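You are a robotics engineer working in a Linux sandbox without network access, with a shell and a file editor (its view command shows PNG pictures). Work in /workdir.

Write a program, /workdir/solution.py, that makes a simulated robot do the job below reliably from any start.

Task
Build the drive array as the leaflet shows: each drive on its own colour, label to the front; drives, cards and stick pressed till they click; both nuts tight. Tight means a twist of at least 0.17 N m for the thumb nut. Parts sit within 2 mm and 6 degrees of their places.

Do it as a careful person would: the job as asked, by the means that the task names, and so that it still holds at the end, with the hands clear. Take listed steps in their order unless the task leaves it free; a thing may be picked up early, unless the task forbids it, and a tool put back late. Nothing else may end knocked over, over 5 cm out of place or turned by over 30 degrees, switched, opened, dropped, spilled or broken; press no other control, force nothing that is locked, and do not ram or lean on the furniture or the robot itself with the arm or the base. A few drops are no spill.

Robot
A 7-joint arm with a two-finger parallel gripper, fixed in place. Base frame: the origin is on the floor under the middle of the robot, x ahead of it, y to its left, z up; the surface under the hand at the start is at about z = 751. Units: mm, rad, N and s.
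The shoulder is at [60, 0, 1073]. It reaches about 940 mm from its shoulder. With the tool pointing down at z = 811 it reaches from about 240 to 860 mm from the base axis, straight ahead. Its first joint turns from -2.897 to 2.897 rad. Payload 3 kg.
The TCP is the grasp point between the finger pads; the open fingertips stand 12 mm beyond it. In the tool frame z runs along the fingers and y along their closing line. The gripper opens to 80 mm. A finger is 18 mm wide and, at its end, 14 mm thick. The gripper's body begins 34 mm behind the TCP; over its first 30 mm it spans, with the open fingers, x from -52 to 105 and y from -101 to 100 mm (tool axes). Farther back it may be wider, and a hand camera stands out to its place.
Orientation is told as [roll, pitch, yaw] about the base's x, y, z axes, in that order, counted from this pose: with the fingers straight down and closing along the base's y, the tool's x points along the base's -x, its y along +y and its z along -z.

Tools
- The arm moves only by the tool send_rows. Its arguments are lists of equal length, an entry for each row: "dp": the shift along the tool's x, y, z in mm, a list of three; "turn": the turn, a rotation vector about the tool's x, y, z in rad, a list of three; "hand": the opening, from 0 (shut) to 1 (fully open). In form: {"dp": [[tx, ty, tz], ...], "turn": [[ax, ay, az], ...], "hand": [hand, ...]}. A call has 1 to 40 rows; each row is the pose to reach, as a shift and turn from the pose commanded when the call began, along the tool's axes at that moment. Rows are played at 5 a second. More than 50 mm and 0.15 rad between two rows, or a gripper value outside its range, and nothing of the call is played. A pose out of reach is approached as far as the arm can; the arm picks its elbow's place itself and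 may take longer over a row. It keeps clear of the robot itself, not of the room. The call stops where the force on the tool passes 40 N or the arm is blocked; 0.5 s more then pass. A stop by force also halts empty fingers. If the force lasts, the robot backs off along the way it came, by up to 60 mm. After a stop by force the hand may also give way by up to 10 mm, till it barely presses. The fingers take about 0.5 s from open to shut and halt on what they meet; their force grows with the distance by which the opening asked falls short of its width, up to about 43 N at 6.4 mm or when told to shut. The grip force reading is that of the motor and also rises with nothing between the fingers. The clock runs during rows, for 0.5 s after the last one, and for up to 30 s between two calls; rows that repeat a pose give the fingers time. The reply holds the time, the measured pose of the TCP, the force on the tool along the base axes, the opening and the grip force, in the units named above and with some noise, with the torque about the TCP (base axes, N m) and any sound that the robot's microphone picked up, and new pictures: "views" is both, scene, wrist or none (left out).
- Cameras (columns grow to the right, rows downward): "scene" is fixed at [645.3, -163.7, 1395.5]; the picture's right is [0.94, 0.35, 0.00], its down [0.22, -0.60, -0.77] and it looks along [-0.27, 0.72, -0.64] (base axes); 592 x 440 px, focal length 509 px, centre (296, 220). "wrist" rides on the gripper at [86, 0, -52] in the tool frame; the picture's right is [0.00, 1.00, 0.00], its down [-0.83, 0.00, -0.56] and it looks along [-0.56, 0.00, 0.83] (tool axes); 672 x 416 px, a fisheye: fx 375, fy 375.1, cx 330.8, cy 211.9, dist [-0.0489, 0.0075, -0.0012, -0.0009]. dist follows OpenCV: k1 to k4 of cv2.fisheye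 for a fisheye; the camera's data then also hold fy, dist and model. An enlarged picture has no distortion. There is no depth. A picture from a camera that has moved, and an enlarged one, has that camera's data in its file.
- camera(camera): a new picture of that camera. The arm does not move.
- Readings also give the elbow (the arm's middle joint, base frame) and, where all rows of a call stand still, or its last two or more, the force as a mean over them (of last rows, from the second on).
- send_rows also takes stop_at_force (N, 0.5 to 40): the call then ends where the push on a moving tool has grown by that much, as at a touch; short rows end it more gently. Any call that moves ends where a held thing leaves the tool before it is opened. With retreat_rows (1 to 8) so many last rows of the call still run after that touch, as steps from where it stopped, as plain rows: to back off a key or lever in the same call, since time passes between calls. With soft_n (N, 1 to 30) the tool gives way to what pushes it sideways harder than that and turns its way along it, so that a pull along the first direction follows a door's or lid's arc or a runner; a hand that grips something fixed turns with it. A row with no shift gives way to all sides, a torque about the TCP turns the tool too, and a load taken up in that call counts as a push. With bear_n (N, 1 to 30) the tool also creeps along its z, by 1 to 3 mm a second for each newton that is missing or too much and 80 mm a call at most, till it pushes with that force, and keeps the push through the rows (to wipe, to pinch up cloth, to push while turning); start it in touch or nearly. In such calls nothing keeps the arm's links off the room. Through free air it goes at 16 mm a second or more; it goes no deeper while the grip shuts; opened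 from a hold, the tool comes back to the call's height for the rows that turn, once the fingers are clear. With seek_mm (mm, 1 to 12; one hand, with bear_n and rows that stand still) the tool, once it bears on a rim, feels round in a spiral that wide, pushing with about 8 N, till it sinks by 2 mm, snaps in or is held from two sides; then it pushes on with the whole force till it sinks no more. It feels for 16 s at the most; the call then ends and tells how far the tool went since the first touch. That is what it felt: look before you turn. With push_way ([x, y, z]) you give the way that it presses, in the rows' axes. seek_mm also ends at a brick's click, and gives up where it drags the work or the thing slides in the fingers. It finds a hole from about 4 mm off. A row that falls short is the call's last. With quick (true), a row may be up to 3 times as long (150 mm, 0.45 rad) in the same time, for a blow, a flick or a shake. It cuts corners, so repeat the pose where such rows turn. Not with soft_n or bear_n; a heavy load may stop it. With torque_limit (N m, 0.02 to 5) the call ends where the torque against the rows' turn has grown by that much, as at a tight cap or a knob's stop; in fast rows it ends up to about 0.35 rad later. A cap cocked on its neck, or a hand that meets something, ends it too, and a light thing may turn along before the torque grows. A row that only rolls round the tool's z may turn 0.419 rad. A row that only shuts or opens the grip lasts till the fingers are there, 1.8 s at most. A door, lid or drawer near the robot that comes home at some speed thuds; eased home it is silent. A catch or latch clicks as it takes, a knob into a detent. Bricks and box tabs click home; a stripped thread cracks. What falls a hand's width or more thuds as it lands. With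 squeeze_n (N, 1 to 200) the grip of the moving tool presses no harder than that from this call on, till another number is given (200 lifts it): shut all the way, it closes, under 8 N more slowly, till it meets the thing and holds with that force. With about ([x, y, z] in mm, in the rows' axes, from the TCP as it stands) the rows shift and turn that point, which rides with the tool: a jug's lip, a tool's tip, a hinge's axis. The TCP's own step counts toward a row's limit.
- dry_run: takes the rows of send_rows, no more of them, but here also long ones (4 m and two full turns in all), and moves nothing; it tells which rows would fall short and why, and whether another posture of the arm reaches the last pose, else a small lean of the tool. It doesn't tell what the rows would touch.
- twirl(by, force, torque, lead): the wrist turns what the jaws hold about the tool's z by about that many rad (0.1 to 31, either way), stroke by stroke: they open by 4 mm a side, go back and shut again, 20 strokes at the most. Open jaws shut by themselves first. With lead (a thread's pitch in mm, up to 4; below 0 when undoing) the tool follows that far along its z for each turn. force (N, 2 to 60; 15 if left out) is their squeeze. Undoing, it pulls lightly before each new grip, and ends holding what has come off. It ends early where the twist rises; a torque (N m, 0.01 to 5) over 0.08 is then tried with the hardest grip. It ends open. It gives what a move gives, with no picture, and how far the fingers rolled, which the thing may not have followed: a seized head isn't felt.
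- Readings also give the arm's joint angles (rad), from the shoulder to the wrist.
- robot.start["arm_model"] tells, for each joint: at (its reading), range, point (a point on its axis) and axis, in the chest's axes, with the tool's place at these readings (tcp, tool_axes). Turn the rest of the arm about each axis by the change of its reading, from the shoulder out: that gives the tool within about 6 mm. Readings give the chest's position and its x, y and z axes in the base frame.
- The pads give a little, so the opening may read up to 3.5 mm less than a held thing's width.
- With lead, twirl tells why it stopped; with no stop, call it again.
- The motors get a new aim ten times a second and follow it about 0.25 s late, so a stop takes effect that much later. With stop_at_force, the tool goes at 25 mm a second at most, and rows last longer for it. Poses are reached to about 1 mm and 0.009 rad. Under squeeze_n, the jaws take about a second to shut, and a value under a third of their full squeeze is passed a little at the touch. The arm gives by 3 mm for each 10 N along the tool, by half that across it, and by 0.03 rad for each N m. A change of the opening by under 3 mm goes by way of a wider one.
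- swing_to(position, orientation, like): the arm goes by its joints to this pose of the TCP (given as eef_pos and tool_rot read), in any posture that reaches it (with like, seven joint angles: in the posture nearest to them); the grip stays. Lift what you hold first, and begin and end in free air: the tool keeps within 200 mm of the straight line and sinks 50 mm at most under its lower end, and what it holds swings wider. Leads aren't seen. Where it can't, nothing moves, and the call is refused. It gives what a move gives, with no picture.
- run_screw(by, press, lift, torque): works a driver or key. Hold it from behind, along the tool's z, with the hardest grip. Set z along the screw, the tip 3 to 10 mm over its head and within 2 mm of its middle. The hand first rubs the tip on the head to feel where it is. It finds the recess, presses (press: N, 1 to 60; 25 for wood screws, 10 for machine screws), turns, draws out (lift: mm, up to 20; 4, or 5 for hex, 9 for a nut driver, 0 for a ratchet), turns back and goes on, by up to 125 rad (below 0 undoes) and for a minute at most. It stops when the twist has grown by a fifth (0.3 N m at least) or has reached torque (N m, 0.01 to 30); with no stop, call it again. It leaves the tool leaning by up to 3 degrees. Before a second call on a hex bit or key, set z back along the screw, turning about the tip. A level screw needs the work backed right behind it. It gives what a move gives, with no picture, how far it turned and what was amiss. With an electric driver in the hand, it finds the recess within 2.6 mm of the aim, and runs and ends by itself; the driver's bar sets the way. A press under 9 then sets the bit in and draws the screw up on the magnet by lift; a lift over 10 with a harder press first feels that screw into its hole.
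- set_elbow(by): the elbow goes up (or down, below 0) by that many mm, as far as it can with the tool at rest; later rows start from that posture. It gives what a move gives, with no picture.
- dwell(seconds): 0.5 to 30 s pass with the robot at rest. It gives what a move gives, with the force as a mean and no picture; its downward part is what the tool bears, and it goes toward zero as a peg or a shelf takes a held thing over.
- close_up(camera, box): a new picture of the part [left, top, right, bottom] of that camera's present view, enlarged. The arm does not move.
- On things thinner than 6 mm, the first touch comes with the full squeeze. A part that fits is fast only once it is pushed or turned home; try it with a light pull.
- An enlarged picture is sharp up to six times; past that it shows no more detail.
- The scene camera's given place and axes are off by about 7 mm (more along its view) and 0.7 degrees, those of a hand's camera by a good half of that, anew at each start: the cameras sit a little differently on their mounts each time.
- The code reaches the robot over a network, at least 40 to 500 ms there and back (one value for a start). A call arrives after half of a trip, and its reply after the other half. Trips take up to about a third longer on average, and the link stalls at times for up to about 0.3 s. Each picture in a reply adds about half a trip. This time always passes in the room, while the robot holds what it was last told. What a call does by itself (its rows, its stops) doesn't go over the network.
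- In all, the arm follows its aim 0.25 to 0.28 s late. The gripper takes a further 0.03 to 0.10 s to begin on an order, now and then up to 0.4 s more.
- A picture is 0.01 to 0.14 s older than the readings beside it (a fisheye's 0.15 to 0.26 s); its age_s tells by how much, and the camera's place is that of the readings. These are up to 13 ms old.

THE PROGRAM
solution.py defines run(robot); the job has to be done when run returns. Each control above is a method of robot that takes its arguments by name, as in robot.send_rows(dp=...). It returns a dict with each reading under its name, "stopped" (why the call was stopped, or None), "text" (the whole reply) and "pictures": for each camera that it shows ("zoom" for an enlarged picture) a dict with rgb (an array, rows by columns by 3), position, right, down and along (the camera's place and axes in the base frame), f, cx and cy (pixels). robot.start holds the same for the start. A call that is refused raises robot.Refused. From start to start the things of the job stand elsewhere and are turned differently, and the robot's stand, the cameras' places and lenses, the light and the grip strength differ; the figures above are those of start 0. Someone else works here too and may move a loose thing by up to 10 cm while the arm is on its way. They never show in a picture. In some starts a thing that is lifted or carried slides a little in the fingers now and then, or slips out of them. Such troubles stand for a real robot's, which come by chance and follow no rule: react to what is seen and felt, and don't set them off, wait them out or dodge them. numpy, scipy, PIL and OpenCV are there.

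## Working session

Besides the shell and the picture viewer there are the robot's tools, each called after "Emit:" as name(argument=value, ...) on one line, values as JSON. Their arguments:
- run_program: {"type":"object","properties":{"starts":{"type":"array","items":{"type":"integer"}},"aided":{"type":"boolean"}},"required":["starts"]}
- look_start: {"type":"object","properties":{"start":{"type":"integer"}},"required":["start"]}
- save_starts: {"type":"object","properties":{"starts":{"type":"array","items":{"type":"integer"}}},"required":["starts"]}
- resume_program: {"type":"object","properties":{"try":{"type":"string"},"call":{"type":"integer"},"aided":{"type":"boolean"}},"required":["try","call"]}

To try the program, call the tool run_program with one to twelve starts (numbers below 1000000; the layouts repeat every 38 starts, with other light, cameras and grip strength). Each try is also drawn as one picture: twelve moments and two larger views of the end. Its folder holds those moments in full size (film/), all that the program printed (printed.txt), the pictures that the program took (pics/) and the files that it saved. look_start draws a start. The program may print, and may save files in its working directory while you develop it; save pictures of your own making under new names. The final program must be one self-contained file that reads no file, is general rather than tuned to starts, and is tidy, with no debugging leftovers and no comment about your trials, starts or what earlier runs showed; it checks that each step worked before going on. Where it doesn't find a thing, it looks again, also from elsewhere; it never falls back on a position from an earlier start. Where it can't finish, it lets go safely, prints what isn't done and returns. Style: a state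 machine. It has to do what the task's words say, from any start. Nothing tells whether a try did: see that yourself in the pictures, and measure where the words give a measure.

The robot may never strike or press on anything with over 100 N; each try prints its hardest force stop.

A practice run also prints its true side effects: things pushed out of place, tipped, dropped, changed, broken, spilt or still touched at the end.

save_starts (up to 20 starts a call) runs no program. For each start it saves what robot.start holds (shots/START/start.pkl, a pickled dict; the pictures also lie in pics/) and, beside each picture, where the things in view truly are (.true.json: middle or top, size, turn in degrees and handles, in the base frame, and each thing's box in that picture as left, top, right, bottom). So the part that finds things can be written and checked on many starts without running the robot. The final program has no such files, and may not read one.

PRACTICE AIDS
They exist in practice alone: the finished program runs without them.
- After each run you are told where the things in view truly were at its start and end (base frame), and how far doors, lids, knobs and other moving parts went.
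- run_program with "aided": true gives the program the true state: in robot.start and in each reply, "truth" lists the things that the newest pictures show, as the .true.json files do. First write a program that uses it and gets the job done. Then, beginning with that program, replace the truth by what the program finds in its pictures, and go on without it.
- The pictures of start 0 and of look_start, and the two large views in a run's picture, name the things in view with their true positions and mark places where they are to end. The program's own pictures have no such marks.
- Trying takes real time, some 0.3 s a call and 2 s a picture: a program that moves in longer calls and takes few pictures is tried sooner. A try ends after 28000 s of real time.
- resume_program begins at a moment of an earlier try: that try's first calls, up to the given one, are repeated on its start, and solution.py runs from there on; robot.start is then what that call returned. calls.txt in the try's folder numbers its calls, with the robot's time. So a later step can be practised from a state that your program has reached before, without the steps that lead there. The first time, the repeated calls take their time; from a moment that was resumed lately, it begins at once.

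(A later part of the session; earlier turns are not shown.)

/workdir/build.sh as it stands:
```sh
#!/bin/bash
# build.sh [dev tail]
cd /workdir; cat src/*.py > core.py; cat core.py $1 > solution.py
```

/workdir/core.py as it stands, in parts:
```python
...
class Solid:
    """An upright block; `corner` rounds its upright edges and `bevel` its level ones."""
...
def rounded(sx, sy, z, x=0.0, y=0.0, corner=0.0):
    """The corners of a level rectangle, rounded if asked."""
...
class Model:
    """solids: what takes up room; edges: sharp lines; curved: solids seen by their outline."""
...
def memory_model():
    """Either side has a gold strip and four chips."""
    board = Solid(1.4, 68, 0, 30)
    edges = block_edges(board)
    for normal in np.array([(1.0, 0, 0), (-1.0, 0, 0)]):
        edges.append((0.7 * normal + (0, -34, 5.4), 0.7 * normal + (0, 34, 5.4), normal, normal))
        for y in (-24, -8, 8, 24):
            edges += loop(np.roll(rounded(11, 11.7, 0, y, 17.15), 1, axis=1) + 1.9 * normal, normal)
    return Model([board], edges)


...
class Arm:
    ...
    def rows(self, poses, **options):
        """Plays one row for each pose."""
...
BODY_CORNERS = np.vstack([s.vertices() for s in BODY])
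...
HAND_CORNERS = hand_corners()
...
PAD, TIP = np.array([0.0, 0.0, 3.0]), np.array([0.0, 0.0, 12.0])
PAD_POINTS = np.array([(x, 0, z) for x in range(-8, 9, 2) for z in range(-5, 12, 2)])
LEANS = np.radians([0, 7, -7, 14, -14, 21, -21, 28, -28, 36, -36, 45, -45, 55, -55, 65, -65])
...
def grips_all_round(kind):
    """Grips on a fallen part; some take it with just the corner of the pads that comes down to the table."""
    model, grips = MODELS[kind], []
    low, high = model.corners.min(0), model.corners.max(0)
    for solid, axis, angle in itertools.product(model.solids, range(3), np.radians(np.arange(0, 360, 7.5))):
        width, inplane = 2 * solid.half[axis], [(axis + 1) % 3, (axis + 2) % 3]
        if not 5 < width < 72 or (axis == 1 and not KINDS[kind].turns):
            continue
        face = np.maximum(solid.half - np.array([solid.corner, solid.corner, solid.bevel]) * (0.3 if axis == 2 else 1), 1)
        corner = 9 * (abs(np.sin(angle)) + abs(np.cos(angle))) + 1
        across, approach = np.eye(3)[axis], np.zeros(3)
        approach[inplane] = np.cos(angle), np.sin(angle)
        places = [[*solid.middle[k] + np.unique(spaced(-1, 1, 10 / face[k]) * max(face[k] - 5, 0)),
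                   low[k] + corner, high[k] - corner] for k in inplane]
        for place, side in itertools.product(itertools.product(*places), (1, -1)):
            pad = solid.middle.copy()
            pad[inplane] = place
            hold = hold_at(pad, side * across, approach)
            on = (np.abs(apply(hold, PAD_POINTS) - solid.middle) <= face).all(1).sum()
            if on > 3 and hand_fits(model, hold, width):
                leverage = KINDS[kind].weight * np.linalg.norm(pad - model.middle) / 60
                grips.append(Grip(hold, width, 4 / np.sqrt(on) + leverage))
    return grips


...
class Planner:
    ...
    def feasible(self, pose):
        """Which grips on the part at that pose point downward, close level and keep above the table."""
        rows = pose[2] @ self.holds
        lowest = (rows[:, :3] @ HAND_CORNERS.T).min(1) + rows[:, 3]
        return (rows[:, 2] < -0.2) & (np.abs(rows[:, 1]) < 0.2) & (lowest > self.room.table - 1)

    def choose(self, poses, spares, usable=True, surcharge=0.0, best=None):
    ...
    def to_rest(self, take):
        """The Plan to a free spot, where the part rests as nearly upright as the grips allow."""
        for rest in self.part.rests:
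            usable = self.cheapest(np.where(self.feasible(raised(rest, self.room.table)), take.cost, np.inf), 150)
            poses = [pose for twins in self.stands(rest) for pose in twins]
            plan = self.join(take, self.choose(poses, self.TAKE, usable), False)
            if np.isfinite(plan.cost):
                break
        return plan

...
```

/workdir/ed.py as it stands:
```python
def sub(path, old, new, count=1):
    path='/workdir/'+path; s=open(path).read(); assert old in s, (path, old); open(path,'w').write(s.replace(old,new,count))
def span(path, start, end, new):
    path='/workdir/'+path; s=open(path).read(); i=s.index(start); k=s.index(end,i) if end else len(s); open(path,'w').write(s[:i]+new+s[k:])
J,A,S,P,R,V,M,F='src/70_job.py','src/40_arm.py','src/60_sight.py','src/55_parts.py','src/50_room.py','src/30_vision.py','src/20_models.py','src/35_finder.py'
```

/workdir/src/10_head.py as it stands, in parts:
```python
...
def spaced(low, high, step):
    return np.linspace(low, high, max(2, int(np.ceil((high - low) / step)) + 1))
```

```bash
cd /workdir && python3 - <<'E'
from ed import *
sub(P,'''        lowest = (rows[:, :3] @ HAND_CORNERS.T).min(1) + rows[:, 3]
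        return (rows[:, 2] < -0.2) & (np.abs(rows[:, 1]) < 0.2) & (lowest > self.room.table - 1)
''','''        body, tips = ((rows[:, :3] @ points.T).min(1) + rows[:, 3] - self.room.table for points in (BODY_CORNERS, TIPS))
        return (rows[:, 2] < -0.2) & (np.abs(rows[:, 1]) < 0.2) & (body > 1.6) & (tips > 0.3)
''')
sub(P,"PAD_POINTS = ","TIPS = rounded(18.4, 0, 12)\nPAD_POINTS = ")
sub(P,"take.cost, np.inf), 150)","take.cost, np.inf), 400)")
sub(P,'''        places = [[*solid.middle[k] + np.unique(spaced(-1, 1, 10 / face[k]) * max(face[k] - 5, 0)),
                   low[k] + corner, high[k] - corner] for k in inplane]
''','''        places = [{*solid.middle[k] + spaced(-1, 1, 10 / face[k]) * max(face[k] - 5, 0), low[k] + corner, high[k] - corner,
                   *(s.middle[k] - s.half[k] - corner - 0.2 for s in model.solids if s is not solid)} for k in inplane]
''')
sub(M,"    return Model([board], edges)","    return Model([board, Solid(3.8, 59, 11.3, 23)], edges)")
E
./build.sh; (timeout 550 python3 t28.py 1 battery,card,stick > tmp/a.txt 2>&1 &  timeout 550 python3 t28.py 1 drive,nut > tmp/b.txt 2>&1; wait); cat tmp/a.txt tmp/b.txt | cut -c1-150
```

```text
battery 10308 5.4s
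   17 r382 y>y 0.5(g0.5) w42 14/14 2s | y>y 0.5(g0.5) w17 22/22 2s | y>y 0.5(g0.5) w17 22/22 2s | y>y 0.5(g0.5) w17 22/22 2s | y>y 0.5(g0.5) w17 22/22
   19 r424 y>y 0.5(g0.5) w17 37/37 3s | y>y 0.5(g0.5) w17 37/37 3s | y>y 0.5(g0.5) w17 37/37 3s | y>y 0.5(g0.5) w17 37/37 3s | y>y 0.5(g0.5) w17 37/37
   37 r338 y>y 0.5(g0.5) w42 -22/-22 3s | y>y 0.5(g0.5) w42 -14/-14 2s | y>y 0.5(g0.5) w42 -14/-14 3s | y>y 0.5(g0.5) w42 -14/-14 3s | y>y 0.5(g0.5) w
   5 r349 x>U 1.2(g0.8) w33 -22/67 1s
   11 r404 x>U 1.1(g0.8) w33 -22/67 1s
   20 r412 x>x 0.5(g0.5) w42 -15/-14 2s | x>x 0.5(g0.5) w42 -14/-14 2s | x>x 0.5(g0.5) w42 -14/-14 2s | x>x 0.5(g0.5) w42 -14/-14 2s | x>x 0.5(g0.5) w
   17 r427 z>y 1.4(g0.7) w17 -37/52 1s | y>y 0.5(g0.5) w17 22/22 2s | y>y 0.5(g0.5) w17 22/22 2s | y>y 0.5(g0.5) w17 22/22 2s | y>y 0.5(g0.5) w17 22/2
   29 r418 z>y 1.0(g0.7) w17 -37/52 2s | y>y 0.5(g0.5) w17 37/37 2s | y>y 0.5(g0.5) w17 14/14 2s | y>y 0.5(g0.5) w17 14/14 2s | y>y 0.5(g0.5) w17 14/1
   17 r373 z>y 0.9(g0.6) w17 60/-29 2s | y>y 0.5(g0.5) w17 22/22 1s | y>y 0.5(g0.5) w17 22/22 1s | y>y 0.5(g0.5) w17 22/22 1s | y>y 0.5(g0.5) w17 22/2
card 1051 12.1s
   24 r649 x>x 0.9(g0.9) w26 -7/-7 1s | x>x 0.9(g0.9) w26 -7/-7 1s | x>x 0.9(g0.9) w26 -7/-7 1s | x>x 0.9(g0.9) w26 -7/-7 1s | x>x 0.9(g0.9) w26 -7/-7
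   11 r719 x>x 0.8(g0.8) w26 0/0 1s | x>x 0.8(g0.8) w26 0/0 1s | x>x 0.8(g0.8) w26 0/0 1s | x>x 0.8(g0.8) w26 0/0 1s | x>x 0.8(g0.8) w26 0/0 1s
   17 r382 x>x 1.0(g1.0) w26 14/14 1s | x>x 1.0(g1.0) w26 -14/-14 1s | x>x 1.0(g1.0) w26 -14/-14 1s | x>x 1.0(g1.0) w26 -14/-14 1s | x>x 1.0(g1.0) w26
   5 r423 X>X 2.9(g2.2) w56 14/14 1s | X>X 2.3(g2.2) w56 14/14 1s | X>X 2.3(g2.2) w56 14/14 1s | X>X 2.3(g2.2) w56 14/14 0s | X>X 2.3(g2.2) w56 14/14 
   29 r504 X>X 2.5(g2.2) w56 0/0 0s | X>X 2.4(g2.4) w56 -7/-7 0s | X>X 2.4(g2.4) w56 -7/-7 0s | X>X 2.4(g2.4) w56 -7/-7 0s | X>X 2.4(g2.4) w56 -7/-7 0
   28 r569 NONE
stick 4858 6.8s
   35 r400 y>y 1.6(g1.5) w18 14/14 1s | y>y 1.5(g1.3) w12 7/7 1s | y>y 1.5(g1.3) w12 7/7 1s | y>y 1.5(g1.3) w12 7/7 1s | y>y 1.5(g1.3) w12 7/7 1s
   37 r487 y>y 1.5(g1.5) w12 14/14 1s | y>U 2.0(g2.0) w18 -22/67 1s
   0 r683 NONE
   2 r470 x>x 1.7(g0.6) w8 -7/-7 1s | x>U 0.7(g0.7) w8 -22/67 1s
   33 r601 x>U 0.7(g0.7) w8 -22/67 1s
   13 r549 x>x 0.9(g0.8) w8 45/45 1s | x>x 0.6(g0.6) w8 45/45 1s | x>x 0.6(g0.6) w8 45/45 1s | x>x 0.6(g0.6) w8 45/45 1s | x>x 0.6(g0.6) w8 45/45 1s
drive 8502 20.2s
   17 r557 y>U 1.2(g1.2) w69 45/-44 1s
   19 r654 y>U 1.2(g0.9) w69 -14/75 1s
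   15 r708 y>U 3.5(g1.0) w69 -14/75 1s
nut 752 4.4s
   8 r401 y>y 1.8(g1.8) w24 14/14 1s | y>SEAT 3.0(g1.8) w24 14/-75 1s
   29 r570 y>SEAT 2.4(g1.8) w24 -14/75 1s
   36 r455 y>SEAT 3.0(g1.8) w24 -15/75 1s
   25 r257 z>y 3.5(g2.1) w13 59/-30 1s | y>y 1.8(g1.8) w24 15/14 1s | y>y 1.8(g1.8) w24 14/14 1s | y>y 1.8(g1.8) w24 14/14 1s | y>y 1.8(g1.8) w24 14/1
   17 r244 z>y 3.5(g2.1) w13 60/-30 1s | y>y 1.8(g1.8) w24 22/22 1s | y>y 1.8(g1.8) w24 22/22 1s | y>y 1.8(g1.8) w24 22/22 1s | y>y 1.8(g1.8) w24 22/2
   0 r556 z>y 3.5(g2.1) w13 60/-30 1s | y>y 1.8(g1.8) w24 15/14 1s | y>SEAT 2.7(g1.8) w24 22/-67 1s
```

```bash
cd /workdir && ls && wc -l src/* && cat build.sh dev.sh
```

```text
ba.py
build.sh
chk.py
core.py
dev.py
dev.sh
devlib.py
devtail.py
ed.py
ev.sh
geo.py
held.py
lg.sh
lib0.py
lint.py
mont.py
moved.py
pics
plot.py
probe1.py
runs
seg.sh
shots
showfit.py
sn.py
solution.py
src
start0
t1.py
t10.py
t11.py
t12.py
t13.py
t14.py
t15.py
t16.py
t17.py
t18.py
t19.py
t2.py
t20.py
t21.py
t22.py
t23.py
t24.py
t25.py
t26.py
t27.py
t28.py
t3.py
t4.py
t5.py
t6.py
t7.py
t8.py
t9.py
tail.py
tail_survey.py
tmp
    90 src/10_head.py
   243 src/20_models.py
   232 src/30_vision.py
   155 src/35_finder.py
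   221 src/40_arm.py
   145 src/50_room.py
   345 src/55_parts.py
   364 src/60_sight.py
   427 src/70_job.py
  2222 total
#!/bin/bash
# build.sh [dev tail]
cd /workdir; cat src/*.py > core.py; cat core.py $1 > solution.py
#!/bin/bash
# dev.sh [run_folder call] ["only list"]
cd /workdir; ./build.sh devtail.py
if [ -n "$1" ] && [ "$1" != "-" ]; then echo "RESUME=('/workdir/runs/$1',$2)" >> solution.py; fi
if [ -n "$3" ]; then echo "ONLY=$3" >> solution.py; fi
python3 -c "import ast;ast.parse(open('solution.py').read())"
```

```bash
cd /workdir && cat src/10_head.py src/20_models.py
```

```text
"""Builds the drive array that the leaflet shows.

Every part is found by fitting the edges of its model to pictures of the hand camera, which is
first calibrated on the chassis.  A grip is chosen that is free at the part's stand and at its
seat, the part is measured again in the fingers, and it is set in by feel.  A state machine
(class Job) takes the parts in the leaflet's order and checks every step before the next.

Units are mm, rad and N.  Poses are 4x4 matrices in the base frame.  A part's own frame has its
origin in the middle of its foot, with z up.
"""
import functools
import itertools
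from collections import namedtuple

import cv2
import numpy as np
from scipy.optimize import least_squares
from scipy.spatial.transform import Rotation

UP = np.array([0.0, 0.0, 1.0])
TOOL_DOWN = np.diag([-1.0, 1.0, -1.0])


# ----------------------------------------------------------------------------- geometry

def rot(vector):
    return cv2.Rodrigues(np.asarray(vector, float))[0]


def rotvec(R):
    return Rotation.from_matrix(R).as_rotvec()


def frame(position=(0, 0, 0), R=np.eye(3)):
    T = np.eye(4)
    T[:3, :3], T[:3, 3] = R, position
    return T


def flat(x=0.0, y=0.0, z=0.0, yaw=0.0):
    return frame((x, y, z), rot(UP * yaw))


def inverse(T):
    return frame(-T[:3, :3].T @ T[:3, 3], T[:3, :3].T)


def apply(T, points):
    return np.asarray(points, float) @ T[:3, :3].T + T[:3, 3]


def shifted(T, by):
    return frame(T[:3, 3] + by, T[:3, :3])


def raised(T, by):
    return shifted(T, UP * by)


def yaw_of(T):
    return np.arctan2(T[1, 0], T[0, 0])


def lean_of(T):
    return np.arccos(min(1.0, abs(T[2, 2])))


def upright(T):
    return T[2, 2] > 0.85


def angle_between(A, B):
    return np.linalg.norm(rotvec(A[:3, :3].T @ B[:3, :3]))


def distance(A, B):
    return np.linalg.norm(A[:3, 3] - B[:3, 3])


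def unit(v):
    return v / (np.linalg.norm(v, axis=-1, keepdims=True) + 1e-12)


def wrapped(angle, period=2 * np.pi):
    return (angle + period / 2) % period - period / 2


def spaced(low, high, step):
    return np.linspace(low, high, max(2, int(np.ceil((high - low) / step)) + 1))


# ----------------------------------------------------------------------------- models

class Solid:
    """An upright block; `corner` rounds its upright edges and `bevel` its level ones."""

    def __init__(self, sx, sy, z0, z1, x=0.0, y=0.0, corner=0.0, bevel=0.0):
        self.middle = np.array([x, y, (z0 + z1) / 2])
        self.half = np.array([sx, sy, z1 - z0]) / 2
        self.corner, self.bevel = corner, bevel

    def vertices(self):
        rings = []
        for a in np.linspace(0, np.pi / 2, 4 if self.bevel else 1):
            inset, rise = self.bevel * (1 - np.cos(a)), self.half[2] - self.bevel * (1 - np.sin(a))
            sx, sy = 2 * (self.half[:2] - inset)
            rings += [rounded(sx, sy, z, corner=max(0.0, self.corner - inset)) for z in (-rise, rise)]
        return np.vstack(rings) + self.middle

    def gap(self, points):
        """Distance of points from the block, below zero inside it."""
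        d = np.abs(points - self.middle) - self.half
        d2 = d[..., :2] + self.corner
        side = np.linalg.norm(np.maximum(d2, 0), axis=-1) + np.minimum(d2.max(-1), 0) - self.corner
        d = np.stack([side, d[..., 2]], -1)
        return np.linalg.norm(np.maximum(d, 0), axis=-1) + np.minimum(d.max(-1), 0)

    def hides(self, eye, points, margin):
        """Whether the block, grown by margin, lies between the eye and each point."""
        half = self.half + margin
        if margin < 0:
            half = half - 0.45 * self.bevel - np.array([0.3, 0.3, 0]) * self.corner
        way = points - eye
        way = np.where(np.abs(way) < 1e-9, 1e-9, way)
        a, b = (self.middle - half - eye) / way, (self.middle + half - eye) / way
        enter, leave = np.minimum(a, b).max(-1), np.maximum(a, b).min(-1)
        return (enter < leave) & (enter < 1) & (leave > 0)


def disc(diameter, z0, z1, x=0.0, y=0.0, bevel=0.0):
    return Solid(diameter, diameter, z0, z1, x, y, diameter / 2, bevel)


def rounded(sx, sy, z, x=0.0, y=0.0, corner=0.0):
    """The corners of a level rectangle, rounded if asked."""
    points = []
    steps = np.linspace(0, np.pi / 2, 1 if corner == 0 else 4 if corner < 5 else 9)
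    for k, (u, v) in enumerate(((1, 1), (-1, 1), (-1, -1), (1, -1))):
        for a in steps + k * np.pi / 2:
            points.append([x + u * (sx / 2 - corner) + corner * np.cos(a),
                           y + v * (sy / 2 - corner) + corner * np.sin(a), z])
    return np.array(points)


def circle(diameter, z, x=0.0, y=0.0):
    a = np.arange(16) * np.pi / 8
    r = diameter / 2 * 1.013
    return np.c_[x + r * np.cos(a), y + r * np.sin(a), np.full(16, z)]


def loop(points, normal=UP):
    """Edges (start, end, normals of the two faces beside it) round a flat figure."""
    return [(a, b, normal, normal) for a, b in zip(points, np.roll(points, -1, 0))]


def block_edges(solid):
    edges, axes = [], np.eye(3)
    for k, u, v in itertools.product(range(3), (-1, 1), (-1, 1)):
        n1, n2 = u * axes[(k + 1) % 3], v * axes[(k + 2) % 3]
        mid = solid.middle + (n1 + n2) * solid.half
        edges.append((mid - axes[k] * solid.half, mid + axes[k] * solid.half, n1, n2))
    return edges


def cut(starts, ends, step):
    """Cuts segments into pieces: their middles, their spans and the segments they stem from."""
    length = np.linalg.norm(ends - starts, axis=1)
    count = np.where(length > 0.25, np.ceil(length / step), 0).astype(int)
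    source = np.repeat(np.arange(len(starts)), count)
    place = np.arange(len(source)) - np.repeat(np.cumsum(count) - count, count) + 0.5
    span = (ends - starts)[source] / count[source, None]
    return starts[source] + span * place[:, None], span, source


class Model:
    """solids: what takes up room; edges: sharp lines; curved: solids seen by their outline."""

    def __init__(self, solids, edges=(), curved=(), step=5.0):
        self.solids, self.step = list(solids), step
        self.curved = [s.vertices() for s in curved]
        self.corners = np.vstack([s.vertices() for s in solids])
        self.height = self.corners[:, 2].max()
        self.middle = UP * self.height / 2
        self.radius = np.linalg.norm(self.corners - self.middle, axis=1).max()
        edges = np.array(edges, float).reshape(-1, 4, 3)
        self.points, self.spans, source = cut(edges[:, 0], edges[:, 1], step)
        self.normals = edges[source, 2:]

    def seen_edges(self, eye):
        """Middles and spans of the edge pieces that an eye in the model's frame can see."""
        facing = np.einsum('nkj,nj->nk', self.normals, unit(eye - self.points)).max(1) > 0.03
        points, spans = [self.points[facing]], [self.spans[facing]]
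        for vertices in self.curved:
            along = unit(vertices.mean(0) - eye)
            side = unit(np.cross(along, [0.3, 0.5, 0.1]))
            v = (vertices - eye) @ np.array([side, np.cross(along, side), along]).T
            hull = vertices[cv2.convexHull(np.float32(v[:, :2] / v[:, 2:] * 1e3), returnPoints=False)[:, 0]]
            p, s, _ = cut(hull, np.roll(hull, -1, 0), self.step)
            points.append(p)
            spans.append(s)
        points, spans = np.vstack(points), np.vstack(spans)
        hidden = np.any([s.hides(eye, points, -0.25) for s in self.solids], axis=0)
        return points[~hidden], spans[~hidden]


class Group:
    """Several (model, pose) pairs, seen as one model."""
    step = 5.0

    def __init__(self, members):
        self.members = members
        self.corners = np.vstack([apply(pose, model.corners) for model, pose in members])
        self.middle = self.corners.mean(0)
        self.radius = np.linalg.norm(self.corners - self.middle, axis=1).max()

    def seen_edges(self, eye):
        seen = []
        for model, pose in self.members:
            points, spans = model.seen_edges(apply(inverse(pose), eye))
            points = apply(pose, points)
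            hidden = hidden_by([(m.solids, T) for m, T in self.members if T is not pose], eye, points)
            seen.append((points[~hidden], spans[~hidden] @ pose[:3, :3].T))
        return tuple(np.vstack(v) for v in zip(*seen))


def hidden_by(screens, eye, points):
    """Which points the (solids, pose) pairs hide from the eye."""
    hidden = np.zeros(points.shape[:-1], bool)
    for solids, pose in screens:
        back = inverse(pose)
        origin, local = apply(back, eye), apply(back, points)
        for solid in solids:
            hidden |= solid.hides(origin, local, 0.6)
    return hidden


TABLE, MAT = 752.0, np.array([820.0, 400.0])
LEAFLET, LEAFLET_UP = (420.0, 297.0), np.array([0, -0.5, 0.866])
BOARD, POST_X, POST_TOP = 14.0, 43.2, 148.0
NUT_PITCH, THREAD = 1.0, 5.8
BAYS = {'red': -36.0, 'yellow': -12.0, 'green': 12.0, 'blue': 36.0}


def chassis_model():
    sockets = [(8.1, 74.3, 19.1, -108, 24), (8.7, 77.1, 22.1, -72, 0), (17.1, 9.4, 25.4, 95, -48)]
    frames = [(22.4, 38.8, 22, -107.3, -37.6), (29.8, 64.8, 24, 79.5, 14.5), (10.8, 64.8, 24, 110.4, 14.5),
              (23.8, 99, 18, -40.8, 0), (23.8, 99, 18, 40.8, 0)]
    pads = [(53.9, 12.9, 20, 0, y) for y in BAYS.values()]
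    solids = [Solid(250, 132, 0, BOARD - 0.5)] + [disc(6, BOARD, POST_TOP, x) for x in (-POST_X, POST_X)]
    solids += [Solid(sx, sy, BOARD, z, x, y) for sx, sy, z, x, y in sockets + frames + pads]
    edges = [e for figure in sockets + pads for e in loop(rounded(*figure))]
    edges += [e for y in BAYS.values() for e in loop(rounded(44, 2.9, 20.1, 0, y))]
    return Model(solids, edges, solids[1:3], step=7)


def comb_model():
    """The origin lies under the hole, and the teeth point along +x; the grooves flare at the top."""
    back, tip, ahead = -7.7, 12.3, np.array([1.0, 0, 0])
    body = Solid(tip - back, 96, 0, 60, (tip + back) / 2)
    edges = [e for e in block_edges(body) if e[0][2] != e[1][2]]
    for floor, half, z, normal in ((5.5, 7.55, 60, UP), (7.8, 5.2, 0, -UP)):
        grooves = [p for y in BAYS.values() for p in ((tip, y - half), (floor, y - half), (floor, y + half), (tip, y + half))]
        figure = np.array([(x, y, z) for x, y in [(back, -48), (tip, -48), *grooves, (tip, 48), (back, 48)]])
        edges += [(a, b, normal, unit(np.cross(b - a, UP))) for a, b, _, _ in loop(figure)] + loop(circle(7.2, z), normal)
    for y, side in itertools.product(BAYS.values(), (1, -1)):
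        knee = (tip, y + 5.2 * side, 53.3)
        edges += [(knee, end, ahead, ahead) for end in ((tip, y + 5.2 * side, 0), (tip, y + 7.55 * side, 60))]
    return Model([body], edges)


def memory_model():
    """Either side has a gold strip and four chips."""
    board = Solid(1.4, 68, 0, 30)
    edges = block_edges(board)
    for normal in np.array([(1.0, 0, 0), (-1.0, 0, 0)]):
        edges.append((0.7 * normal + (0, -34, 5.4), 0.7 * normal + (0, 34, 5.4), normal, normal))
        for y in (-24, -8, 8, 24):
            edges += loop(np.roll(rounded(11, 11.7, 0, y, 17.15), 1, axis=1) + 1.9 * normal, normal)
    return Model([board, Solid(3.8, 59, 11.3, 23)], edges)


def card_model():
    """The heat sink is on the -x side."""
    board, tab, sink = Solid(1.6, 91.7, 8, 64), Solid(1.6, 70, 0, 8), Solid(8.2, 32, 19, 45, -4.9)
    fins = [(np.array([-9, y, 19]), np.array([-9, y, 45]), [-1, 0, 0], [0, np.sign(y), 0]) for y in (-16, 16)]
    return Model([board, tab, sink], block_edges(board) + fins)


def drive_model():
    """The label is on the -y side."""
    body, cap = Solid(69.4, 9.2, 0, 100), Solid(69.8, 9.6, 100, 110, corner=1.9, bevel=0.8)
    return Model([body, cap], [e for e in block_edges(body) if min(e[0][2], e[1][2]) < 99], [cap])


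def plate_model():
    sheet, handle = Solid(106, 99.4, 0, 4), Solid(14, 60, 4, 20, corner=2, bevel=1)
    holes = [e for x in (-POST_X, POST_X) for e in loop(circle(7.5, 4, x))]
    return Model([sheet, handle], loop(rounded(106, 99.4, 4)) + holes, [handle], step=7)


def leaflet_model():
    """The sheet's outline; the origin is in the middle of its foot, and its face looks along +y."""
    x, top = LEAFLET[0] / 2, LEAFLET[1] * LEAFLET_UP
    figure = np.array([(-x, 0, 0), (x, 0, 0), top + (x, 0, 0), top - (x, 0, 0)])
    return Model([Solid(2 * x, 1, -2, -1)], loop(figure, np.cross(LEAFLET_UP, (1, 0, 0))), step=12)


def block_model(*size):
    body = Solid(*size)
    return Model([body], block_edges(body))


def curved_model(solids, edges=()):
    return Model(solids, edges, solids, step=3)


MODELS = {
    'mat': Model([Solid(*MAT, -1, 0)], loop(rounded(*MAT, 0)), step=15),
    'leaflet': leaflet_model(),
    'chassis': chassis_model(),
    'battery': curved_model([Solid(17.8, 33.5, 0, 42, corner=3.6, bevel=1)], loop(rounded(11.5, 26.5, 41.8, corner=2))),
    'memory': memory_model(),
    'card': card_model(),
    'filter': block_model(6, 59.7, 0, 60),
    'stick': curved_model([Solid(18, 8, 12, 48.2, corner=2.8, bevel=2.5), Solid(12, 4.5, 0, 12.5)]),
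    'fan': block_model(24.8, 59.7, 0, 60),
    'comb': comb_model(),
    'sleeve': curved_model([disc(15, 0, 57)], loop(circle(14.4, 57)) + loop(circle(7, 57))),
    'drive': drive_model(),
    'plate': plate_model(),
    'nut': curved_model([disc(24, 10, 20), disc(13, 0, 10)], loop(circle(6.5, 20))),
}
```

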